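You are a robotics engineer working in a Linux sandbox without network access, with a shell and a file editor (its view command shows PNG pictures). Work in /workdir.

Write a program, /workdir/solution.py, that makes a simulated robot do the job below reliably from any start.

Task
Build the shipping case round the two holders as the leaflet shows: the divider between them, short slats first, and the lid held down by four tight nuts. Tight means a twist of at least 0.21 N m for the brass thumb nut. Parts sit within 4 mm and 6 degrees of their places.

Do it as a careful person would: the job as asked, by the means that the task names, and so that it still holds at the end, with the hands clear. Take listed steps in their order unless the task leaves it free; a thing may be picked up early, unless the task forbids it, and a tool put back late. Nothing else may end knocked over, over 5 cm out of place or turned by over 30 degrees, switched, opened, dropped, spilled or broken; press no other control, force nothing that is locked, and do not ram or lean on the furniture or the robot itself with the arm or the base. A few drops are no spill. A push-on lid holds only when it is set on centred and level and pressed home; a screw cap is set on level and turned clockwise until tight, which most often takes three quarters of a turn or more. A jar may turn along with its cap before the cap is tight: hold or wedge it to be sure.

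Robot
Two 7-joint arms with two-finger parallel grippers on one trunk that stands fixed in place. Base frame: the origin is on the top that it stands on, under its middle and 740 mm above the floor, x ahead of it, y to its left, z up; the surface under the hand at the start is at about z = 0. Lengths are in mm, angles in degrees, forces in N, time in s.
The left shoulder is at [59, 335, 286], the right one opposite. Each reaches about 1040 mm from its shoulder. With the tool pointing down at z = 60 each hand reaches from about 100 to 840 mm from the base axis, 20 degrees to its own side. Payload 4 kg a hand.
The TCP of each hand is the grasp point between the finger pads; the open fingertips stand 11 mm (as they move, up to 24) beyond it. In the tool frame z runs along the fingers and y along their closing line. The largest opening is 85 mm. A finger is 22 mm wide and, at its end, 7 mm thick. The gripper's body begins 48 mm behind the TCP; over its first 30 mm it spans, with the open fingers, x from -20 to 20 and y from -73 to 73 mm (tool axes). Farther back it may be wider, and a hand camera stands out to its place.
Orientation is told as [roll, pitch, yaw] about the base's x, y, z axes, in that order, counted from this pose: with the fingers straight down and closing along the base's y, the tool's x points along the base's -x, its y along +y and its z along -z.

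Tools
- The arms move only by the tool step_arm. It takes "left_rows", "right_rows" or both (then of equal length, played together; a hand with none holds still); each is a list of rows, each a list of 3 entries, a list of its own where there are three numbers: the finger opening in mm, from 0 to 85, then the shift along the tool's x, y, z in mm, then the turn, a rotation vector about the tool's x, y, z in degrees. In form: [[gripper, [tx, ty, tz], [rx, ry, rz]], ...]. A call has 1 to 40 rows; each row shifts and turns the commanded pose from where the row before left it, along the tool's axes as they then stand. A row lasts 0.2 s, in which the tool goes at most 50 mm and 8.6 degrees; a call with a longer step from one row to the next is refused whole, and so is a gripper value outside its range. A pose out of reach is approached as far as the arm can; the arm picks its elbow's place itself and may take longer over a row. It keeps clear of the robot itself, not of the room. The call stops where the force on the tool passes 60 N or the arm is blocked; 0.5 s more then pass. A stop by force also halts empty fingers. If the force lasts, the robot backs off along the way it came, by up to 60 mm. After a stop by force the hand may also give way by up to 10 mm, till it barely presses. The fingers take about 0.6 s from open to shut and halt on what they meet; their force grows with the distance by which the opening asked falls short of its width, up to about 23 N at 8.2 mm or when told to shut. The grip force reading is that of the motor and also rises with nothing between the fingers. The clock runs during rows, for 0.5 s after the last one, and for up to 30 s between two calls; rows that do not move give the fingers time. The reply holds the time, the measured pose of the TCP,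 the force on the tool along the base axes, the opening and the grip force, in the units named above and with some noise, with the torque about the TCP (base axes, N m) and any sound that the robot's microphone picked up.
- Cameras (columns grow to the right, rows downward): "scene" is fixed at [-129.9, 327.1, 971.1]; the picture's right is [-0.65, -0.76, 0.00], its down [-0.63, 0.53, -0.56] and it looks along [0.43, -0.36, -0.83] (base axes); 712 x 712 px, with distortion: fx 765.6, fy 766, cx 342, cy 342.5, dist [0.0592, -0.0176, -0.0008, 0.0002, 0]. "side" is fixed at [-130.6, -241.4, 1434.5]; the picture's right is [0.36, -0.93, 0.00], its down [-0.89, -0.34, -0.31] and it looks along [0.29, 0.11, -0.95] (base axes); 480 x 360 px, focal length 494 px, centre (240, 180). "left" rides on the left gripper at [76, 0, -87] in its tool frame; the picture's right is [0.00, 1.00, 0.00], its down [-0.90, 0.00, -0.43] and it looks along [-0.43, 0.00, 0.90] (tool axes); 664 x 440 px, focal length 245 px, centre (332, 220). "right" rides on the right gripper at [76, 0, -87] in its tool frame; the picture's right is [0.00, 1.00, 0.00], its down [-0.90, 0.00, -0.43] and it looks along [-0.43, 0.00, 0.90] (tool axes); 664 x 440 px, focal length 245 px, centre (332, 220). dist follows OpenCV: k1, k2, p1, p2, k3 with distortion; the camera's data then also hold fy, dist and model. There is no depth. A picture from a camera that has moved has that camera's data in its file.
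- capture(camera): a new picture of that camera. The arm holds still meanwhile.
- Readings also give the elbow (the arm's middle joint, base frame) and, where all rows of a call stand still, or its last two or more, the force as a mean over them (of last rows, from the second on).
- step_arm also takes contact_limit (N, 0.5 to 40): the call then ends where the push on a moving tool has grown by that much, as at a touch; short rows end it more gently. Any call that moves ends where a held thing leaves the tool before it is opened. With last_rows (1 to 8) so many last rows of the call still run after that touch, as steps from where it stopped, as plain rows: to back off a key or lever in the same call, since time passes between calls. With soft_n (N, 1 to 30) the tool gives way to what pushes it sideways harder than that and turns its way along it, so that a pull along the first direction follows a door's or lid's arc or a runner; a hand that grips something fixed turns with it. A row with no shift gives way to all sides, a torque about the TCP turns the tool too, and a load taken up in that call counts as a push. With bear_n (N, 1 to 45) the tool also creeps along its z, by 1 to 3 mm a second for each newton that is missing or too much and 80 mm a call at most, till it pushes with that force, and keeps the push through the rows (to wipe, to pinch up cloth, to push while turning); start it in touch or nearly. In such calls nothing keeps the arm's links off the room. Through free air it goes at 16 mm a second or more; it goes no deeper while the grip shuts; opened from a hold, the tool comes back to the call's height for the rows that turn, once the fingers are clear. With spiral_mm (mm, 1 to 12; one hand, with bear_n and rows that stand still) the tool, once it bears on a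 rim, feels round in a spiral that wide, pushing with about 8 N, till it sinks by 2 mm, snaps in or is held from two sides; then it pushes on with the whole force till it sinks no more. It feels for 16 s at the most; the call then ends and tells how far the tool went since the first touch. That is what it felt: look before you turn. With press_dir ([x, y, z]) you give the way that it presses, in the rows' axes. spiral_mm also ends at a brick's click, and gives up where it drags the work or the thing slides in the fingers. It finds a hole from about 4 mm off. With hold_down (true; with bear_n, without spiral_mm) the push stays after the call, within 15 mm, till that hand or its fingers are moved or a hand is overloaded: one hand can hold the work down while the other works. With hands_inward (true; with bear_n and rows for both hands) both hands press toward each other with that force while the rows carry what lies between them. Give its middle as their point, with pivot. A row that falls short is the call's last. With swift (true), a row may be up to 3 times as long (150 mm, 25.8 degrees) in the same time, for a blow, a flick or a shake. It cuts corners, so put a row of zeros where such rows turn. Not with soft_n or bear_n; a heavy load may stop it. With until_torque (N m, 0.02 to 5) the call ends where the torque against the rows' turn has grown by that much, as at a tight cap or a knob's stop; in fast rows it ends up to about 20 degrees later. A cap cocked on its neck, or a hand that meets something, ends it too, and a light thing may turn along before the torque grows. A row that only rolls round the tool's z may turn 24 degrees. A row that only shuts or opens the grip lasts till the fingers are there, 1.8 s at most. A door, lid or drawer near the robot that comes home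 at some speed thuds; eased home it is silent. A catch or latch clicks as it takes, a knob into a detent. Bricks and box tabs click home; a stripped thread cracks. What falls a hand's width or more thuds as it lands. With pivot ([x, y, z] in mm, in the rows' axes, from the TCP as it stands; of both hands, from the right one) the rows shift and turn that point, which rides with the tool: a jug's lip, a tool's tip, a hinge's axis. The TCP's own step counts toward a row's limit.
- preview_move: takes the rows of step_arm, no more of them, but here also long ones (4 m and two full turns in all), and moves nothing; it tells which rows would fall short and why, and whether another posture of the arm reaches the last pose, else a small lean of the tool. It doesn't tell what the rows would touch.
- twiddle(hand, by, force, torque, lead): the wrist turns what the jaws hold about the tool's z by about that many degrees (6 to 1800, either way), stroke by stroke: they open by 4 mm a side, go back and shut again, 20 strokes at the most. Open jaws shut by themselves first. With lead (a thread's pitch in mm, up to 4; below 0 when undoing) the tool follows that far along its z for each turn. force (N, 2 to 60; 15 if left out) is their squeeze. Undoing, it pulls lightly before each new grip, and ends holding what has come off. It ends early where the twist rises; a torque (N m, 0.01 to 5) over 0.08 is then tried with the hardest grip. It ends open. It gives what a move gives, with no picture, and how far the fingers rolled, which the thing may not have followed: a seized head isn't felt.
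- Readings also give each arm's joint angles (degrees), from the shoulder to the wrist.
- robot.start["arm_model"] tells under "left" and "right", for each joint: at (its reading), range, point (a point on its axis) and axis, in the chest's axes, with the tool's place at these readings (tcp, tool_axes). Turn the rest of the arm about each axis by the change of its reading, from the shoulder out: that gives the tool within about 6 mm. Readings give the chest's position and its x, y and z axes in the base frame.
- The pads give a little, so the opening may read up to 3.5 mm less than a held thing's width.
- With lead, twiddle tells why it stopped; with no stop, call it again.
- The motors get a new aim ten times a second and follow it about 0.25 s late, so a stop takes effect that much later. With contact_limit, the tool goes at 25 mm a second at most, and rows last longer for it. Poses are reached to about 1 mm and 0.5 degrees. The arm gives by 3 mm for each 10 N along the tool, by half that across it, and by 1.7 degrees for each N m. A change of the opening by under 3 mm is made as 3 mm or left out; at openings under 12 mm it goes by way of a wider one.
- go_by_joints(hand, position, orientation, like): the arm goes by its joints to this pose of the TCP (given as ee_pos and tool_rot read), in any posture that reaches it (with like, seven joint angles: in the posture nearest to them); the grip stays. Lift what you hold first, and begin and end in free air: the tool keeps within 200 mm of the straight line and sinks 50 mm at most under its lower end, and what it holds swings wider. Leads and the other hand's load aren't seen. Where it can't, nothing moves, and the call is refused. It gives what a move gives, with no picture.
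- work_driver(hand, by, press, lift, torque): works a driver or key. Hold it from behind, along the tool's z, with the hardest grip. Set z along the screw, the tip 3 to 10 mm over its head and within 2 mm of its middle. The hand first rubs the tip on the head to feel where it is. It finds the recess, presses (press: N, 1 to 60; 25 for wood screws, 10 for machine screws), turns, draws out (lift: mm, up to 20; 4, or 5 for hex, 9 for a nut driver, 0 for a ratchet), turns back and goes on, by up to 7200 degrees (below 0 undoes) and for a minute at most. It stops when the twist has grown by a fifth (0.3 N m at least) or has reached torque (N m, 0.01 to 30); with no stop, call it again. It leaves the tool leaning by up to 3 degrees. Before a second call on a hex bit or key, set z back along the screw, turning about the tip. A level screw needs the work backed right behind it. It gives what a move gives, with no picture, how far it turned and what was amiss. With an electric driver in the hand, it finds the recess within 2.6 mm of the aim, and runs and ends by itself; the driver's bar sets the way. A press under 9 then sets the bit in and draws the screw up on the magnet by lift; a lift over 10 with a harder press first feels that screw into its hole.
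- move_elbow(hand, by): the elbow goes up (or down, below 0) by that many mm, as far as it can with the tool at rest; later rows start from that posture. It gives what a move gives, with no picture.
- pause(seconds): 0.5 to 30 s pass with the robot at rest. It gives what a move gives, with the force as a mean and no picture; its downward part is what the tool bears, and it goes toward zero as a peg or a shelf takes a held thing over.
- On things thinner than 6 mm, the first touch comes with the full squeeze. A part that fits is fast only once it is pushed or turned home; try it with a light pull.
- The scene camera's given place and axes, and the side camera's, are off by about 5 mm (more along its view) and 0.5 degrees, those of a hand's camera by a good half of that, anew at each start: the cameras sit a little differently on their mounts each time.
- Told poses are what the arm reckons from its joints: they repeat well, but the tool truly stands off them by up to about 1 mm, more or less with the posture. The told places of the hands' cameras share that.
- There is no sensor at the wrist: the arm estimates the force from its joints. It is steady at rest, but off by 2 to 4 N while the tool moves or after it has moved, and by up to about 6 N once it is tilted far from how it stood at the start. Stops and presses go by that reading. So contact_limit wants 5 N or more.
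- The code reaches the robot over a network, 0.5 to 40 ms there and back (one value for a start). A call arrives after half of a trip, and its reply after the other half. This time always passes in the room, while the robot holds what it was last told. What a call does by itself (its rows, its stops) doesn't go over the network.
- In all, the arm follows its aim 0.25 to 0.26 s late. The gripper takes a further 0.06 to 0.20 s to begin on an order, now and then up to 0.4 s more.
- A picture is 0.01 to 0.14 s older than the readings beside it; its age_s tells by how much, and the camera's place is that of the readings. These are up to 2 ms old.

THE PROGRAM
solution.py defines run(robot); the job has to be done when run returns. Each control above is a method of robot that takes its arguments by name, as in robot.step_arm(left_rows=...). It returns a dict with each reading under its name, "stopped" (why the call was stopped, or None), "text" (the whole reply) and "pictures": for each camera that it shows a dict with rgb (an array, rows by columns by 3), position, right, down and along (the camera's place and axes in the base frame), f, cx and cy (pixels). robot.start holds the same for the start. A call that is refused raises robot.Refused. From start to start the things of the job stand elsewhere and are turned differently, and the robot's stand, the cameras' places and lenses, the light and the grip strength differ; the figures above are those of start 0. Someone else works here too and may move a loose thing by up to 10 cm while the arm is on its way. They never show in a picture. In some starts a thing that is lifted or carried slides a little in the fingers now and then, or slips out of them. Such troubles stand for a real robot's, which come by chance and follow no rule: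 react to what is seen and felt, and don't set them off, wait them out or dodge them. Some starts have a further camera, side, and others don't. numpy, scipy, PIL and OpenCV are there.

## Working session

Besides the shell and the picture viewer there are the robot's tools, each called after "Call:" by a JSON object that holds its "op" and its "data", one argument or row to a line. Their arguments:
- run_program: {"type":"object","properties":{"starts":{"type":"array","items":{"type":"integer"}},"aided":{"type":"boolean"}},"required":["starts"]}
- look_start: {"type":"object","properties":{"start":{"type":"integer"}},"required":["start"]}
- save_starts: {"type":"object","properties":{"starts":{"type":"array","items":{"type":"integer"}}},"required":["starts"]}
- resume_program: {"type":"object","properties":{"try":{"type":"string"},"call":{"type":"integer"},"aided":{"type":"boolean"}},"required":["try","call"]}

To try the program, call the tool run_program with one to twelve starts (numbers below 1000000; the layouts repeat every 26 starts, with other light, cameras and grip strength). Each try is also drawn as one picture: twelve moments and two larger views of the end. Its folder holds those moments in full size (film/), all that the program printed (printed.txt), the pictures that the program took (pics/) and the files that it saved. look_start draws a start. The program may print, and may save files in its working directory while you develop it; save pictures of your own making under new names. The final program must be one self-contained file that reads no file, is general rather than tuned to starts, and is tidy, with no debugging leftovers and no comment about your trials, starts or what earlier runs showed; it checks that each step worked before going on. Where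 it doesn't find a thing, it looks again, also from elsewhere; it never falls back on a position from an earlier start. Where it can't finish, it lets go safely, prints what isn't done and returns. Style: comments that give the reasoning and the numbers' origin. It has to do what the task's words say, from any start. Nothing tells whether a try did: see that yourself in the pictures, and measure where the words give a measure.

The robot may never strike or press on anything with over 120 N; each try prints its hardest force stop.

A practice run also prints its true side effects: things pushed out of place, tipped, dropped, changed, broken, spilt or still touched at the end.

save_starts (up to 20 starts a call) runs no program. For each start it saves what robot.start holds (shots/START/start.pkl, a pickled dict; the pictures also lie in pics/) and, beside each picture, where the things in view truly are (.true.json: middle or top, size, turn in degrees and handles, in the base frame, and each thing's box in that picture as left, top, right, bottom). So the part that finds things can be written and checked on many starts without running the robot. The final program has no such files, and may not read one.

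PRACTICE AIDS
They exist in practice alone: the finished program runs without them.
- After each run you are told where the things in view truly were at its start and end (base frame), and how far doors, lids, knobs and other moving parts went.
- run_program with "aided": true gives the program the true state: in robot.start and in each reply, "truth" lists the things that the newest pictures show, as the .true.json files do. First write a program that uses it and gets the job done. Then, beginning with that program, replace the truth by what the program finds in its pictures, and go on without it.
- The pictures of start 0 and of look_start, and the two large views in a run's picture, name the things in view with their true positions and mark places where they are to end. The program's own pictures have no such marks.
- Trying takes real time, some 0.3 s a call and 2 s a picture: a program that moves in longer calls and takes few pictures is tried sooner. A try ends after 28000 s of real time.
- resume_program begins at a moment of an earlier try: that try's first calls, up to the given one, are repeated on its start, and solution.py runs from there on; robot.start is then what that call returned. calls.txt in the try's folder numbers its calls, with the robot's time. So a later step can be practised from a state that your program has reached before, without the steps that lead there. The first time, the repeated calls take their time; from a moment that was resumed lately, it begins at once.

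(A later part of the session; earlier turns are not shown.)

Call:
{"op": "run_program", "data": {
  "starts": [184,185,186,187,188,189,190,191,192,193,194,195]
}}

```text
start 184: the program ran to its end; ended at 1991 s after 1411 calls; force stops 0; side effects: none; picture: runs/066_start184/film.png
truly, at the start (base frame, mm): case floor middle [405.0, 90.0, 99.0], turned -90.0 degrees; short slat middle [210.0, -51.0, 14.0], turned -7.0 degrees; short slat middle [238.0, -124.0, 14.0], turned 22.0 degrees; long slat middle [263.0, 288.0, 14.0], turned 1.0 degrees; long slat middle [299.0, 332.0, 14.0], turned -3.0 degrees; short slat middle [252.0, -193.0, 14.0], turned 0.0 degrees; short slat middle [182.0, -244.0, 14.0], turned -2.0 degrees; long slat middle [305.0, 376.0, 14.0], turned 0.0 degrees; long slat middle [287.0, 416.0, 14.0], turned -1.0 degrees; short slat middle [241.0, -294.0, 14.0], turned -2.0 degrees; short slat middle [264.0, -373.0, 14.0], turned -17.0 degrees; long slat middle [300.0, 476.0, 14.0], turned 5.0 degrees; long slat middle [258.0, 551.0, 14.0], turned -3.0 degrees; waxed holder middle [430.0, -144.0, 79.0], turned -94.0 degrees; waxed holder middle [442.0, -270.0, 79.0], turned -99.0 degrees; card divider middle [456.0, 351.0, 76.0], turned -90.0 degrees
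truly, at the end (base frame, mm): case floor middle [405.0, 92.0, 99.0], turned -91.0 degrees; short slat middle [408.0, 194.0, 25.0], turned 179.0 degrees; short slat middle [402.0, -11.0, 79.0], turned 179.0 degrees; long slat middle [466.0, 91.0, 52.0], turned 89.0 degrees; long slat middle [342.0, 93.0, 52.0], turned 89.0 degrees; short slat middle [401.0, -11.0, 25.0], turned -1.0 degrees; short slat middle [403.0, -12.0, 133.0], turned 179.0 degrees; long slat middle [467.0, 90.0, 106.0], turned 89.0 degrees; long slat middle [343.0, 94.0, 106.0], turned 89.0 degrees; short slat middle [408.0, 195.0, 133.0], turned 179.0 degrees; short slat middle [406.0, 194.0, 79.0], turned 179.0 degrees; long slat middle [343.0, 93.0, 160.0], turned -91.0 degrees; waxed holder middle [404.0, 137.0, 91.0], turned -91.0 degrees; waxed holder middle [404.0, 45.0, 91.0], turned -91.0 degrees; card divider middle [404.0, 91.0, 82.0], turned -1.0 degrees; case lid middle [405.0, 93.0, 189.0], turned -91.0 degrees
The divider stands 0.4 mm from the middle.
Looking again: the long slat slipped out of the fingers.
Looking again: the long slat slipped out of the fingers.
Looking again: the short slat slipped out of the fingers.
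A nut stands fast at 0.62 N m, -0.2 mm from its seat.
A nut stands fast at 0.81 N m, 0.1 mm from its seat.
A nut stands fast at 0.64 N m, -1.6 mm from its seat.
A nut stands fast at 0.53 N m, -1.7 mm from its seat.
A nut stands fast at 0.77 N m, 0.2 mm from its seat.
A nut stands fast at 0.66 N m, 0.2 mm from its seat.
A nut stands fast at 0.62 N m, -1.7 mm from its seat.
The case is built and its four nuts are tight.

start 185: the program ran to its end; ended at 1542 s after 1136 calls; force stops 0; side effects: none; picture: runs/066_start185/film.png
truly, at the start (base frame, mm): case floor middle [400.0, -25.0, 99.0], turned -88.0 degrees; short slat middle [282.0, -198.0, 14.0], turned 0.0 degrees; short slat middle [265.0, -248.0, 14.0], turned 2.0 degrees; long slat middle [305.0, 166.0, 14.0], turned 9.0 degrees; long slat middle [312.0, 221.0, 14.0], turned 1.0 degrees; short slat middle [261.0, -300.0, 14.0], turned 4.0 degrees; short slat middle [265.0, -355.0, 14.0], turned 1.0 degrees; long slat middle [270.0, 258.0, 14.0], turned -1.0 degrees; long slat middle [248.0, 331.0, 14.0], turned -2.0 degrees; short slat middle [253.0, -401.0, 14.0], turned 0.0 degrees; short slat middle [192.0, -463.0, 14.0], turned 20.0 degrees; long slat middle [300.0, 371.0, 14.0], turned 0.0 degrees; long slat middle [226.0, 422.0, 14.0], turned -2.0 degrees; waxed holder middle [427.0, -237.0, 79.0], turned -92.0 degrees; waxed holder middle [440.0, -357.0, 79.0], turned -65.0 degrees; card divider middle [471.0, 265.0, 76.0], turned -75.0 degrees
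truly, at the end (base frame, mm): case floor middle [401.0, -23.0, 99.0], turned -90.0 degrees; short slat middle [401.0, 80.0, 25.0], turned -180.0 degrees; short slat middle [402.0, -125.0, 25.0], turned 1.0 degrees; long slat middle [463.0, -22.0, 52.0], turned 90.0 degrees; long slat middle [463.0, -22.0, 160.0], turned 90.0 degrees; short slat middle [402.0, 80.0, 79.0], turned -180.0 degrees; short slat middle [403.0, -126.0, 79.0], turned 1.0 degrees; long slat middle [340.0, -22.0, 160.0], turned 90.0 degrees; long slat middle [339.0, -23.0, 52.0], turned 90.0 degrees; short slat middle [402.0, 81.0, 133.0], turned -180.0 degrees; short slat middle [402.0, -125.0, 133.0], turned -180.0 degrees; long slat middle [463.0, -22.0, 106.0], turned 90.0 degrees; long slat middle [340.0, -24.0, 106.0], turned 90.0 degrees; waxed holder middle [401.0, 23.0, 91.0], turned -89.0 degrees; waxed holder middle [401.0, -70.0, 91.0], turned -89.0 degrees; card divider middle [402.0, -23.0, 82.0], turned 0.0 degrees
The divider stands 0.3 mm from the middle.
A nut stands fast at 0.66 N m, -0.5 mm from its seat.
A nut stands fast at 0.93 N m, -0.8 mm from its seat.
A nut stands fast at 0.83 N m, -1.3 mm from its seat.
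A nut stands fast at 0.81 N m, -0.8 mm from its seat.
A nut stands fast at 0.83 N m, -1.0 mm from its seat.
A nut stands fast at 0.60 N m, -0.7 mm from its seat.
A nut stands fast at 0.80 N m, -1.4 mm from its seat.
The case is built and its four nuts are tight.

start 186: the program ran to its end; ended at 1658 s after 1253 calls; force stops 0; side effects: none; picture: runs/066_start186/film.png
truly, at the start (base frame, mm): case floor middle [405.0, -60.0, 99.0], turned -90.0 degrees; short slat middle [241.0, -255.0, 14.0], turned 3.0 degrees; short slat middle [206.0, -301.0, 14.0], turned 2.0 degrees; long slat middle [263.0, 86.0, 14.0], turned -1.0 degrees; long slat middle [297.0, 155.0, 14.0], turned -12.0 degrees; short slat middle [207.0, -345.0, 14.0], turned 4.0 degrees; short slat middle [252.0, -392.0, 14.0], turned 0.0 degrees; long slat middle [300.0, 223.0, 14.0], turned 0.0 degrees; long slat middle [239.0, 276.0, 14.0], turned -2.0 degrees; short slat middle [236.0, -429.0, 14.0], turned 3.0 degrees; short slat middle [194.0, -496.0, 14.0], turned -12.0 degrees; long slat middle [272.0, 328.0, 14.0], turned -1.0 degrees; long slat middle [330.0, 406.0, 14.0], turned -5.0 degrees; waxed holder middle [408.0, -236.0, 79.0], turned -88.0 degrees; waxed holder middle [401.0, -405.0, 79.0], turned -105.0 degrees; card divider middle [515.0, 220.0, 76.0], turned -65.0 degrees
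truly, at the end (base frame, mm): case floor middle [406.0, -59.0, 99.0], turned -91.0 degrees; short slat middle [408.0, 44.0, 25.0], turned 178.0 degrees; short slat middle [404.0, -163.0, 25.0], turned -1.0 degrees; long slat middle [344.0, -58.0, 160.0], turned 89.0 degrees; long slat middle [344.0, -58.0, 52.0], turned 88.0 degrees; short slat middle [405.0, -161.0, 79.0], turned -1.0 degrees; short slat middle [407.0, 45.0, 133.0], turned 179.0 degrees; long slat middle [467.0, -61.0, 52.0], turned 89.0 degrees; long slat middle [468.0, -59.0, 106.0], turned 89.0 degrees; short slat middle [403.0, -162.0, 133.0], turned -2.0 degrees; short slat middle [408.0, 44.0, 79.0], turned 179.0 degrees; long slat middle [344.0, -57.0, 106.0], turned 88.0 degrees; long slat middle [469.0, -59.0, 160.0], turned 89.0 degrees; waxed holder middle [407.0, -13.0, 91.0], turned -92.0 degrees; waxed holder middle [405.0, -106.0, 91.0], turned -91.0 degrees; card divider middle [406.0, -59.0, 82.0], turned -1.0 degrees
The divider stands 0.5 mm from the middle.
Looking again: the short slat isn't where it was.
A nut stands fast at 0.42 N m, 0.2 mm from its seat.
A nut stands fast at 0.39 N m, 0.4 mm from its seat.
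A nut stands fast at 0.35 N m, -0.2 mm from its seat.
A nut stands fast at 0.55 N m, -0.2 mm from its seat.
A nut stands fast at 0.39 N m, 0.4 mm from its seat.
A nut stands fast at 0.44 N m, -0.2 mm from its seat.
A nut stands fast at 0.50 N m, -0.4 mm from its seat.
The case is built and its four nuts are tight.

start 187: the program ran to its end; ended at 2042 s after 1448 calls; force stops 0; side effects: none; picture: runs/066_start187/film.png
truly, at the start (base frame, mm): case floor middle [405.0, -10.0, 99.0], turned -90.0 degrees; short slat middle [222.0, -173.0, 14.0], turned 12.0 degrees; short slat middle [251.0, -258.0, 14.0], turned 1.0 degrees; long slat middle [307.0, 177.0, 14.0], turned -1.0 degrees; long slat middle [290.0, 224.0, 14.0], turned -6.0 degrees; short slat middle [245.0, -302.0, 14.0], turned -1.0 degrees; short slat middle [225.0, -344.0, 14.0], turned 5.0 degrees; long slat middle [259.0, 277.0, 14.0], turned -1.0 degrees; long slat middle [313.0, 323.0, 14.0], turned 1.0 degrees; short slat middle [268.0, -400.0, 14.0], turned -3.0 degrees; short slat middle [205.0, -471.0, 14.0], turned 1.0 degrees; long slat middle [247.0, 364.0, 14.0], turned -3.0 degrees; long slat middle [289.0, 439.0, 14.0], turned -2.0 degrees; waxed holder middle [412.0, -218.0, 79.0], turned -17.0 degrees; waxed holder middle [506.0, -378.0, 79.0], turned -90.0 degrees; card divider middle [479.0, 255.0, 76.0], turned -111.0 degrees
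truly, at the end (base frame, mm): case floor middle [399.0, -9.0, 99.0], turned -91.0 degrees; short slat middle [401.0, 93.0, 25.0], turned -180.0 degrees; short slat middle [398.0, -111.0, 25.0], turned -1.0 degrees; long slat middle [337.0, -8.0, 52.0], turned -91.0 degrees; long slat middle [460.0, -9.0, 52.0], turned 89.0 degrees; short slat middle [397.0, -111.0, 79.0], turned 0.0 degrees; short slat middle [400.0, 94.0, 133.0], turned 179.0 degrees; long slat middle [460.0, -9.0, 106.0], turned -90.0 degrees; long slat middle [337.0, -10.0, 160.0], turned 90.0 degrees; short slat middle [399.0, 95.0, 79.0], turned 179.0 degrees; short slat middle [398.0, -113.0, 133.0], turned 0.0 degrees; long slat middle [460.0, -10.0, 160.0], turned 90.0 degrees; long slat middle [337.0, -8.0, 106.0], turned 90.0 degrees; waxed holder middle [400.0, -55.0, 91.0], turned 90.0 degrees; waxed holder middle [398.0, 39.0, 91.0], turned -91.0 degrees; card divider middle [399.0, -9.0, 82.0], turned 179.0 degrees
The divider stands 0.0 mm from the middle.
Looking again: the holder isn't where it was.
Looking again: the long slat slipped out of the fingers.
Looking again: the long slat slipped out of the fingers.
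Looking again: the nut slipped out of the fingers.
A nut stands fast at 0.74 N m, 0.3 mm from its seat.
Looking again: the nut isn't to be seen on its rod.
A nut stands fast at 0.62 N m, -0.1 mm from its seat.
A nut stands fast at 0.70 N m, 0.6 mm from its seat.
A nut stands fast at 0.71 N m, 1.1 mm from its seat.
A nut stands fast at 0.81 N m, 0.3 mm from its seat.
A nut stands fast at 0.73 N m, 0.2 mm from its seat.
A nut stands fast at 0.87 N m, 0.6 mm from its seat.
The case is built and its four nuts are tight.

start 188: the program ran to its end; ended at 2035 s after 1365 calls; force stops 0; side effects: none; picture: runs/066_start188/film.png
truly, at the start (base frame, mm): case floor middle [405.0, -10.0, 99.0], turned -90.0 degrees; short slat middle [224.0, -192.0, 14.0], turned -10.0 degrees; short slat middle [234.0, -246.0, 14.0], turned 3.0 degrees; long slat middle [216.0, 152.0, 14.0], turned -6.0 degrees; long slat middle [299.0, 220.0, 14.0], turned -3.0 degrees; short slat middle [226.0, -299.0, 14.0], turned -2.0 degrees; short slat middle [209.0, -351.0, 14.0], turned -1.0 degrees; long slat middle [220.0, 268.0, 14.0], turned 0.0 degrees; long slat middle [249.0, 322.0, 14.0], turned 4.0 degrees; short slat middle [230.0, -393.0, 14.0], turned 1.0 degrees; short slat middle [249.0, -461.0, 14.0], turned -4.0 degrees; long slat middle [314.0, 384.0, 14.0], turned -1.0 degrees; long slat middle [371.0, 475.0, 14.0], turned 1.0 degrees; waxed holder middle [420.0, -242.0, 79.0], turned -64.0 degrees; waxed holder middle [450.0, -378.0, 79.0], turned -90.0 degrees; card divider middle [460.0, 262.0, 76.0], turned -88.0 degrees
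truly, at the end (base frame, mm): case floor middle [408.0, -7.0, 99.0], turned -93.0 degrees; short slat middle [411.0, 95.0, 25.0], turned 177.0 degrees; short slat middle [402.0, -110.0, 25.0], turned -2.0 degrees; long slat middle [469.0, -9.0, 52.0], turned 88.0 degrees; long slat middle [470.0, -9.0, 106.0], turned 88.0 degrees; short slat middle [413.0, 97.0, 79.0], turned 177.0 degrees; short slat middle [413.0, 96.0, 133.0], turned 177.0 degrees; long slat middle [345.0, -3.0, 106.0], turned 87.0 degrees; long slat middle [347.0, -5.0, 52.0], turned 87.0 degrees; short slat middle [403.0, -109.0, 79.0], turned -3.0 degrees; short slat middle [402.0, -111.0, 133.0], turned 177.0 degrees; long slat middle [470.0, -9.0, 160.0], turned 87.0 degrees; long slat middle [345.0, -4.0, 160.0], turned -93.0 degrees; waxed holder middle [406.0, -53.0, 91.0], turned -92.0 degrees; waxed holder middle [411.0, 40.0, 91.0], turned -92.0 degrees; card divider middle [407.0, -7.0, 82.0], turned -2.0 degrees
The divider stands 0.5 mm from the middle.
Looking again: the holder isn't where it was.
Looking again: the long slat slipped out of the fingers.
Looking again: the short slat slipped out of the fingers.
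Looking again: the short slat slipped out of the fingers.
Looking again: the nut slipped out of the fingers.
A nut stands fast at 0.69 N m, 0.3 mm from its seat.
A nut stands fast at 0.70 N m, -0.3 mm from its seat.
A nut stands fast at 0.66 N m, -0.2 mm from its seat.
Looking again: the nut slipped out of the fingers.
A nut stands fast at 0.64 N m, 0.1 mm from its seat.
A nut stands fast at 0.73 N m, 0.2 mm from its seat.
A nut stands fast at 0.87 N m, 0.5 mm from its seat.
A nut stands fast at 0.83 N m, -0.6 mm from its seat.
The case is built and its four nuts are tight.

start 189: the program ran to its end; ended at 1924 s after 1312 calls; force stops 0; side effects: none; picture: runs/066_start189/film.png
truly, at the start (base frame, mm): case floor middle [405.0, -60.0, 99.0], turned -90.0 degrees; short slat middle [226.0, -231.0, 14.0], turned 0.0 degrees; short slat middle [198.0, -290.0, 14.0], turned -2.0 degrees; long slat middle [268.0, 132.0, 14.0], turned 3.0 degrees; long slat middle [300.0, 174.0, 14.0], turned 0.0 degrees; short slat middle [214.0, -346.0, 14.0], turned -2.0 degrees; short slat middle [241.0, -400.0, 14.0], turned 3.0 degrees; long slat middle [268.0, 227.0, 14.0], turned -3.0 degrees; long slat middle [288.0, 276.0, 14.0], turned 0.0 degrees; short slat middle [212.0, -447.0, 14.0], turned 6.0 degrees; short slat middle [262.0, -533.0, 14.0], turned -2.0 degrees; long slat middle [280.0, 328.0, 14.0], turned 1.0 degrees; long slat middle [237.0, 389.0, 14.0], turned 11.0 degrees; waxed holder middle [404.0, -270.0, 79.0], turned -102.0 degrees; waxed holder middle [516.0, -396.0, 79.0], turned -115.0 degrees; card divider middle [459.0, 204.0, 76.0], turned -94.0 degrees
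truly, at the end (base frame, mm): case floor middle [405.0, -59.0, 99.0], turned -90.0 degrees; short slat middle [405.0, 45.0, 25.0], turned 180.0 degrees; short slat middle [405.0, 43.0, 79.0], turned 180.0 degrees; long slat middle [343.0, -60.0, 106.0], turned 90.0 degrees; long slat middle [466.0, -60.0, 160.0], turned 89.0 degrees; short slat middle [403.0, -161.0, 25.0], turned 180.0 degrees; short slat middle [403.0, -162.0, 79.0], turned 0.0 degrees; long slat middle [466.0, -58.0, 52.0], turned 89.0 degrees; long slat middle [342.0, -60.0, 52.0], turned 90.0 degrees; short slat middle [403.0, -162.0, 133.0], turned 0.0 degrees; short slat middle [406.0, 43.0, 133.0], turned 0.0 degrees; long slat middle [466.0, -60.0, 106.0], turned 89.0 degrees; long slat middle [343.0, -58.0, 160.0], turned 90.0 degrees; waxed holder middle [406.0, -13.0, 91.0], turned -90.0 degrees; waxed holder middle [405.0, -107.0, 91.0], turned -90.0 degrees; card divider middle [405.0, -60.0, 82.0], turned 180.0 degrees
The divider stands 0.0 mm from the middle.
Looking again: the short slat slipped out of the fingers.
Looking again: the long slat slipped out of the fingers.
A nut stands fast at 0.52 N m, -0.0 mm from its seat.
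A nut stands fast at 0.52 N m, 0.1 mm from its seat.
Looking again: the nut slipped out of the fingers.
A nut stands fast at 0.42 N m, -0.3 mm from its seat.
Looking again: no nut can be had.
Looking again: no nut can be had.
Looking again: no nut can be had.
Looking again: no nut can be had.
Looking again: no nut can be had.
Looking again: no nut can be had.
Looking again: no nut can be had.
Not done: nut, tightening of a nut, tightening of a nut, tightening of a nut.

start 190: the program ran to its end; ended at 1711 s after 1262 calls; force stops 0; side effects: none; picture: runs/066_start190/film.png
truly, at the start (base frame, mm): case floor middle [405.0, -10.0, 99.0], turned -90.0 degrees; short slat middle [190.0, -185.0, 14.0], turned 3.0 degrees; short slat middle [225.0, -235.0, 14.0], turned 4.0 degrees; long slat middle [273.0, 165.0, 14.0], turned 12.0 degrees; long slat middle [310.0, 226.0, 14.0], turned 0.0 degrees; short slat middle [230.0, -301.0, 14.0], turned 5.0 degrees; short slat middle [262.0, -345.0, 14.0], turned 0.0 degrees; long slat middle [298.0, 274.0, 14.0], turned -4.0 degrees; long slat middle [282.0, 320.0, 14.0], turned 1.0 degrees; short slat middle [180.0, -391.0, 14.0], turned -7.0 degrees; short slat middle [280.0, -484.0, 14.0], turned 10.0 degrees; long slat middle [276.0, 380.0, 14.0], turned 1.0 degrees; long slat middle [293.0, 468.0, 14.0], turned -5.0 degrees; waxed holder middle [416.0, -251.0, 79.0], turned -86.0 degrees; waxed holder middle [550.0, -376.0, 79.0], turned -116.0 degrees; card divider middle [468.0, 263.0, 76.0], turned -94.0 degrees
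truly, at the end (base frame, mm): case floor middle [402.0, -6.0, 99.0], turned -91.0 degrees; short slat middle [405.0, 98.0, 79.0], turned 179.0 degrees; short slat middle [401.0, -109.0, 25.0], turned -1.0 degrees; long slat middle [464.0, -6.0, 52.0], turned 89.0 degrees; long slat middle [341.0, -5.0, 52.0], turned 89.0 degrees; short slat middle [400.0, -108.0, 79.0], turned 0.0 degrees; short slat middle [404.0, 98.0, 25.0], turned 179.0 degrees; long slat middle [465.0, -6.0, 106.0], turned 89.0 degrees; long slat middle [340.0, -5.0, 106.0], turned 89.0 degrees; short slat middle [404.0, 98.0, 133.0], turned 179.0 degrees; short slat middle [401.0, -108.0, 133.0], turned -1.0 degrees; long slat middle [465.0, -6.0, 160.0], turned 89.0 degrees; long slat middle [341.0, -4.0, 160.0], turned 89.0 degrees; waxed holder middle [402.0, 40.0, 91.0], turned -91.0 degrees; waxed holder middle [402.0, -53.0, 91.0], turned -91.0 degrees; card divider middle [402.0, -6.0, 82.0], turned -1.0 degrees
The divider stands 0.4 mm from the middle.
Looking again: the holder slipped out of the fingers.
A nut stands fast at 0.42 N m, -0.9 mm from its seat.
A nut stands fast at 0.43 N m, -0.9 mm from its seat.
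A nut stands fast at 0.55 N m, -0.8 mm from its seat.
A nut stands fast at 0.49 N m, -0.6 mm from its seat.
A nut stands fast at 0.41 N m, -0.6 mm from its seat.
A nut stands fast at 0.46 N m, -0.7 mm from its seat.
A nut stands fast at 0.42 N m, -0.7 mm from its seat.
The case is built and its four nuts are tight.

start 191: the program ran to its end; ended at 2105 s after 1455 calls; force stops 0; side effects: none; picture: runs/066_start191/film.png
truly, at the start (base frame, mm): case floor middle [405.0, 90.0, 99.0], turned -90.0 degrees; short slat middle [198.0, -64.0, 14.0], turned -7.0 degrees; short slat middle [269.0, -144.0, 14.0], turned -4.0 degrees; long slat middle [306.0, 276.0, 14.0], turned -3.0 degrees; long slat middle [257.0, 326.0, 14.0], turned 0.0 degrees; short slat middle [214.0, -187.0, 14.0], turned -3.0 degrees; short slat middle [190.0, -240.0, 14.0], turned 1.0 degrees; long slat middle [269.0, 379.0, 14.0], turned -2.0 degrees; long slat middle [288.0, 427.0, 14.0], turned -3.0 degrees; short slat middle [278.0, -291.0, 14.0], turned -4.0 degrees; short slat middle [227.0, -344.0, 14.0], turned -6.0 degrees; long slat middle [253.0, 481.0, 14.0], turned -3.0 degrees; long slat middle [255.0, 555.0, 14.0], turned -6.0 degrees; waxed holder middle [427.0, -139.0, 79.0], turned -95.0 degrees; waxed holder middle [495.0, -250.0, 79.0], turned -95.0 degrees; card divider middle [537.0, 339.0, 76.0], turned -60.0 degrees
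truly, at the end (base frame, mm): case floor middle [408.0, 88.0, 99.0], turned -91.0 degrees; short slat middle [411.0, 191.0, 25.0], turned 179.0 degrees; short slat middle [409.0, 191.0, 79.0], turned 179.0 degrees; long slat middle [469.0, 87.0, 52.0], turned 89.0 degrees; long slat middle [347.0, 89.0, 52.0], turned 89.0 degrees; short slat middle [405.0, -15.0, 79.0], turned -1.0 degrees; short slat middle [407.0, -15.0, 133.0], turned 179.0 degrees; long slat middle [470.0, 86.0, 106.0], turned 88.0 degrees; long slat middle [346.0, 89.0, 106.0], turned 88.0 degrees; short slat middle [406.0, -15.0, 25.0], turned -1.0 degrees; short slat middle [411.0, 191.0, 133.0], turned 179.0 degrees; long slat middle [346.0, 89.0, 160.0], turned 89.0 degrees; long slat middle [471.0, 88.0, 160.0], turned -91.0 degrees; waxed holder middle [409.0, 134.0, 91.0], turned -91.0 degrees; waxed holder middle [408.0, 42.0, 91.0], turned -91.0 degrees; card divider middle [408.0, 88.0, 82.0], turned -1.0 degrees
The divider stands 0.0 mm from the middle.
Looking again: the lid slipped out of the fingers.
Looking again: the nut slipped out of the fingers.
A nut stands fast at 0.73 N m, 7.2 mm from its seat.
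Looking again: the nut binds before it is down.
A nut stands fast at 0.60 N m, -0.0 mm from its seat.
Looking again: the nut slipped out of the fingers.
A nut stands fast at 0.66 N m, -0.1 mm from its seat.
A nut stands fast at 0.77 N m, -0.1 mm from its seat.
A nut stands fast at 0.73 N m, -0.1 mm from its seat.
A nut stands fast at 0.45 N m, -0.0 mm from its seat.
A nut stands fast at 0.72 N m, 0.2 mm from its seat.
A nut stands fast at 0.65 N m, -0.2 mm from its seat.
The case is built and its four nuts are tight.

start 192: the program ran to its end; ended at 1548 s after 1114 calls; force stops 0; side effects: none; picture: runs/066_start192/film.png
truly, at the start (base frame, mm): case floor middle [405.0, -110.0, 99.0], turned -90.0 degrees; short slat middle [292.0, -272.0, 14.0], turned 0.0 degrees; short slat middle [256.0, -346.0, 14.0], turned 1.0 degrees; long slat middle [223.0, 65.0, 14.0], turned 1.0 degrees; long slat middle [257.0, 126.0, 14.0], turned 5.0 degrees; short slat middle [226.0, -394.0, 14.0], turned -3.0 degrees; short slat middle [210.0, -438.0, 14.0], turned 2.0 degrees; long slat middle [300.0, 173.0, 14.0], turned 0.0 degrees; long slat middle [262.0, 217.0, 14.0], turned 1.0 degrees; short slat middle [241.0, -497.0, 14.0], turned -4.0 degrees; short slat middle [221.0, -563.0, 14.0], turned -8.0 degrees; long slat middle [290.0, 270.0, 14.0], turned -6.0 degrees; long slat middle [249.0, 351.0, 14.0], turned -10.0 degrees; waxed holder middle [404.0, -351.0, 79.0], turned -103.0 degrees; waxed holder middle [434.0, -460.0, 79.0], turned -93.0 degrees; card divider middle [433.0, 94.0, 76.0], turned -75.0 degrees
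truly, at the end (base frame, mm): case floor middle [405.0, -108.0, 99.0], turned -92.0 degrees; short slat middle [401.0, -211.0, 25.0], turned -2.0 degrees; short slat middle [409.0, -4.0, 25.0], turned -2.0 degrees; long slat middle [468.0, -109.0, 52.0], turned 88.0 degrees; long slat middle [466.0, -110.0, 106.0], turned 88.0 degrees; short slat middle [409.0, -4.0, 79.0], turned -2.0 degrees; short slat middle [408.0, -4.0, 133.0], turned -1.0 degrees; long slat middle [343.0, -105.0, 106.0], turned 88.0 degrees; long slat middle [467.0, -111.0, 160.0], turned 88.0 degrees; short slat middle [401.0, -212.0, 133.0], turned -2.0 degrees; short slat middle [403.0, -211.0, 79.0], turned -2.0 degrees; long slat middle [343.0, -105.0, 52.0], turned 88.0 degrees; long slat middle [342.0, -106.0, 160.0], turned 88.0 degrees; waxed holder middle [407.0, -62.0, 91.0], turned -93.0 degrees; waxed holder middle [404.0, -154.0, 91.0], turned -92.0 degrees; card divider middle [405.0, -108.0, 82.0], turned -2.0 degrees
The divider stands 0.4 mm from the middle.
A nut stands fast at 0.74 N m, 0.9 mm from its seat.
A nut stands fast at 0.56 N m, 1.2 mm from its seat.
A nut stands fast at 0.69 N m, 0.2 mm from its seat.
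A nut stands fast at 0.66 N m, -0.1 mm from its seat.
A nut stands fast at 0.84 N m, 0.9 mm from its seat.
A nut stands fast at 0.63 N m, 1.1 mm from its seat.
A nut stands fast at 0.67 N m, 0.3 mm from its seat.
The case is built and its four nuts are tight.

start 193: the program ran to its end; ended at 1585 s after 1182 calls; force stops 0; side effects: none; picture: runs/066_start193/film.png
truly, at the start (base frame, mm): case floor middle [399.0, -103.0, 99.0], turned -91.0 degrees; short slat middle [212.0, -302.0, 14.0], turned 3.0 degrees; short slat middle [251.0, -352.0, 14.0], turned 4.0 degrees; long slat middle [284.0, 85.0, 14.0], turned 2.0 degrees; long slat middle [295.0, 130.0, 14.0], turned 2.0 degrees; short slat middle [252.0, -393.0, 14.0], turned 0.0 degrees; short slat middle [264.0, -455.0, 14.0], turned 2.0 degrees; long slat middle [272.0, 177.0, 14.0], turned 4.0 degrees; long slat middle [302.0, 227.0, 14.0], turned -2.0 degrees; short slat middle [268.0, -500.0, 14.0], turned -5.0 degrees; short slat middle [299.0, -542.0, 14.0], turned 0.0 degrees; long slat middle [275.0, 277.0, 14.0], turned 4.0 degrees; long slat middle [286.0, 349.0, 14.0], turned -12.0 degrees; waxed holder middle [407.0, -333.0, 79.0], turned -51.0 degrees; waxed holder middle [477.0, -472.0, 79.0], turned -94.0 degrees; card divider middle [449.0, 134.0, 76.0], turned -91.0 degrees
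truly, at the end (base frame, mm): case floor middle [396.0, -98.0, 99.0], turned -93.0 degrees; short slat middle [403.0, 5.0, 25.0], turned 177.0 degrees; short slat middle [391.0, -201.0, 25.0], turned -3.0 degrees; long slat middle [458.0, -100.0, 160.0], turned 86.0 degrees; long slat middle [334.0, -95.0, 106.0], turned 87.0 degrees; short slat middle [403.0, 5.0, 79.0], turned -4.0 degrees; short slat middle [391.0, -200.0, 79.0], turned -3.0 degrees; long slat middle [459.0, -100.0, 52.0], turned 86.0 degrees; long slat middle [334.0, -94.0, 52.0], turned 87.0 degrees; short slat middle [391.0, -201.0, 133.0], turned -3.0 degrees; short slat middle [402.0, 5.0, 133.0], turned -3.0 degrees; long slat middle [459.0, -100.0, 106.0], turned 87.0 degrees; long slat middle [333.0, -93.0, 160.0], turned 87.0 degrees; waxed holder middle [392.0, -144.0, 91.0], turned -93.0 degrees; waxed holder middle [397.0, -50.0, 91.0], turned -93.0 degrees; card divider middle [396.0, -98.0, 82.0], turned 177.0 degrees
The divider stands 0.5 mm from the middle.
Looking again: the short slat isn't where it was.
A nut stands fast at 0.40 N m, 0.1 mm from its seat.
A nut stands fast at 0.44 N m, 0.1 mm from its seat.
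A nut stands fast at 0.32 N m, 0.1 mm from its seat.
A nut stands fast at 0.34 N m, -0.1 mm from its seat.
A nut stands fast at 0.38 N m, 0.1 mm from its seat.
A nut stands fast at 0.39 N m, 0.2 mm from its seat.
A nut stands fast at 0.45 N m, -0.1 mm from its seat.
The case is built and its four nuts are tight.

start 194: the program ran to its end; ended at 1793 s after 1244 calls; force stops 0; side effects: none; picture: runs/066_start194/film.png
truly, at the start (base frame, mm): case floor middle [401.0, 7.0, 99.0], turned -91.0 degrees; short slat middle [185.0, -190.0, 14.0], turned 9.0 degrees; short slat middle [229.0, -254.0, 14.0], turned 1.0 degrees; long slat middle [252.0, 178.0, 14.0], turned 4.0 degrees; long slat middle [300.0, 224.0, 14.0], turned 0.0 degrees; short slat middle [229.0, -295.0, 14.0], turned 5.0 degrees; short slat middle [236.0, -350.0, 14.0], turned -6.0 degrees; long slat middle [276.0, 275.0, 14.0], turned -1.0 degrees; long slat middle [297.0, 325.0, 14.0], turned -2.0 degrees; short slat middle [252.0, -391.0, 14.0], turned 0.0 degrees; short slat middle [281.0, -433.0, 14.0], turned 0.0 degrees; long slat middle [300.0, 371.0, 14.0], turned 0.0 degrees; long slat middle [399.0, 478.0, 14.0], turned 13.0 degrees; waxed holder middle [417.0, -217.0, 79.0], turned -107.0 degrees; waxed holder middle [407.0, -340.0, 79.0], turned -102.0 degrees; card divider middle [473.0, 238.0, 76.0], turned -91.0 degrees
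truly, at the end (base frame, mm): case floor middle [402.0, 8.0, 99.0], turned -91.0 degrees; short slat middle [404.0, 112.0, 25.0], turned 179.0 degrees; short slat middle [401.0, -95.0, 25.0], turned -1.0 degrees; long slat middle [340.0, 10.0, 52.0], turned 89.0 degrees; long slat middle [463.0, 6.0, 106.0], turned 89.0 degrees; short slat middle [404.0, 111.0, 79.0], turned 179.0 degrees; short slat middle [400.0, -96.0, 79.0], turned -1.0 degrees; long slat middle [463.0, 8.0, 52.0], turned 89.0 degrees; long slat middle [465.0, 8.0, 160.0], turned 89.0 degrees; short slat middle [404.0, 112.0, 133.0], turned 179.0 degrees; short slat middle [400.0, -94.0, 133.0], turned -1.0 degrees; long slat middle [340.0, 9.0, 160.0], turned 89.0 degrees; long slat middle [338.0, 10.0, 106.0], turned 89.0 degrees; waxed holder middle [404.0, 54.0, 91.0], turned -90.0 degrees; waxed holder middle [402.0, -38.0, 91.0], turned -91.0 degrees; card divider middle [402.0, 8.0, 82.0], turned -1.0 degrees
The divider stands 0.2 mm from the middle.
Looking again: the short slat slipped out of the fingers.
A nut stands fast at 0.51 N m, 0.1 mm from its seat.
A nut stands fast at 0.66 N m, 0.1 mm from its seat.
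A nut stands fast at 0.64 N m, -0.4 mm from its seat.
Looking again: the nut slipped out of the fingers.
Looking again: no nut can be had.
Looking again: no nut can be had.
Looking again: no nut can be had.
Looking again: no nut can be had.
Looking again: no nut can be had.
Looking again: no nut can be had.
Not done: nut, tightening of a nut, tightening of a nut, tightening of a nut.

start 195: the program ran to its end; ended at 2018 s after 1486 calls; force stops 0; side effects: none; picture: runs/066_start195/film.png
truly, at the start (base frame, mm): case floor middle [405.0, -60.0, 99.0], turned -90.0 degrees; short slat middle [211.0, -230.0, 14.0], turned -15.0 degrees; short slat middle [248.0, -298.0, 14.0], turned -5.0 degrees; long slat middle [267.0, 118.0, 14.0], turned -2.0 degrees; long slat middle [286.0, 176.0, 14.0], turned 7.0 degrees; short slat middle [232.0, -343.0, 14.0], turned -2.0 degrees; short slat middle [199.0, -400.0, 14.0], turned 3.0 degrees; long slat middle [300.0, 223.0, 14.0], turned 0.0 degrees; long slat middle [297.0, 271.0, 14.0], turned -2.0 degrees; short slat middle [237.0, -449.0, 14.0], turned 1.0 degrees; short slat middle [238.0, -525.0, 14.0], turned 18.0 degrees; long slat middle [291.0, 332.0, 14.0], turned 0.0 degrees; long slat middle [270.0, 389.0, 14.0], turned -4.0 degrees; waxed holder middle [415.0, -250.0, 79.0], turned -74.0 degrees; waxed holder middle [498.0, -388.0, 79.0], turned -76.0 degrees; card divider middle [457.0, 127.0, 76.0], turned -79.0 degrees
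truly, at the end (base frame, mm): case floor middle [400.0, -57.0, 99.0], turned -92.0 degrees; short slat middle [405.0, 47.0, 79.0], turned 178.0 degrees; short slat middle [404.0, 46.0, 25.0], turned 178.0 degrees; long slat middle [462.0, -59.0, 52.0], turned 88.0 degrees; long slat middle [338.0, -54.0, 106.0], turned 87.0 degrees; short slat middle [395.0, -159.0, 25.0], turned -3.0 degrees; short slat middle [405.0, 47.0, 133.0], turned 178.0 degrees; long slat middle [462.0, -59.0, 160.0], turned 87.0 degrees; long slat middle [339.0, -54.0, 52.0], turned 88.0 degrees; short slat middle [396.0, -160.0, 79.0], turned -2.0 degrees; short slat middle [396.0, -159.0, 133.0], turned 178.0 degrees; long slat middle [463.0, -58.0, 106.0], turned 87.0 degrees; long slat middle [338.0, -54.0, 160.0], turned 88.0 degrees; waxed holder middle [401.0, -10.0, 91.0], turned -92.0 degrees; waxed holder middle [397.0, -104.0, 91.0], turned -92.0 degrees; card divider middle [401.0, -57.0, 82.0], turned -2.0 degrees
The divider stands 0.2 mm from the middle.
Looking again: the holder slipped out of the fingers.
A nut stands fast at 0.51 N m, 0.0 mm from its seat.
Looking again: the nut slipped out of the fingers.
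Looking again: the nut isn't to be seen on its rod.
A nut stands fast at 0.55 N m, -0.1 mm from its seat.
A nut stands fast at 0.41 N m, 0.0 mm from its seat.
A nut stands fast at 0.55 N m, -0.5 mm from its seat.
A nut stands fast at 0.55 N m, 0.1 mm from its seat.
A nut stands fast at 0.51 N m, -0.2 mm from its seat.
A nut stands fast at 0.43 N m, -0.3 mm from its seat.
The case is built and its four nuts are tight.
```

```bash
cd /workdir && ls runs | tail -20 && ls runs/066_start189 runs/066_start194 && cat runs/066_start189/printed.txt && cat runs/066_start194/printed.txt && wc -l dev/p*.py solution.py
```

```text
057_start176
057_start177
057_start178
057_start179
057_start180
057_start181
057_start182
057_start183
066_start184
066_start185
066_start186
066_start187
066_start188
066_start189
066_start190
066_start191
066_start192
066_start193
066_start194
066_start195
runs/066_start189:
calls.txt
film
film.png
pics
printed.txt
solution.py

runs/066_start194:
calls.txt
film
film.png
pics
printed.txt
solution.py
The divider stands 0.0 mm from the middle.
Looking again: the short slat slipped out of the fingers.
Looking again: the long slat slipped out of the fingers.
A nut stands fast at 0.52 N m, -0.0 mm from its seat.
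A nut stands fast at 0.52 N m, 0.1 mm from its seat.
Looking again: the nut slipped out of the fingers.
A nut stands fast at 0.42 N m, -0.3 mm from its seat.
Looking again: no nut can be had.
Looking again: no nut can be had.
Looking again: no nut can be had.
Looking again: no nut can be had.
Looking again: no nut can be had.
Looking again: no nut can be had.
Looking again: no nut can be had.
Not done: nut, tightening of a nut, tightening of a nut, tightening of a nut.
The divider stands 0.2 mm from the middle.
Looking again: the short slat slipped out of the fingers.
A nut stands fast at 0.51 N m, 0.1 mm from its seat.
A nut stands fast at 0.66 N m, 0.1 mm from its seat.
A nut stands fast at 0.64 N m, -0.4 mm from its seat.
Looking again: the nut slipped out of the fingers.
Looking again: no nut can be had.
Looking again: no nut can be had.
Looking again: no nut can be had.
Looking again: no nut can be had.
Looking again: no nut can be had.
Looking again: no nut can be had.
Not done: nut, tightening of a nut, tightening of a nut, tightening of a nut.
   386 dev/p1_geometry.py
   425 dev/p2_vision.py
   227 dev/p3_arm.py
   922 dev/p4_job.py
     6 dev/pics0.py
  1960 solution.py
  3926 total
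```

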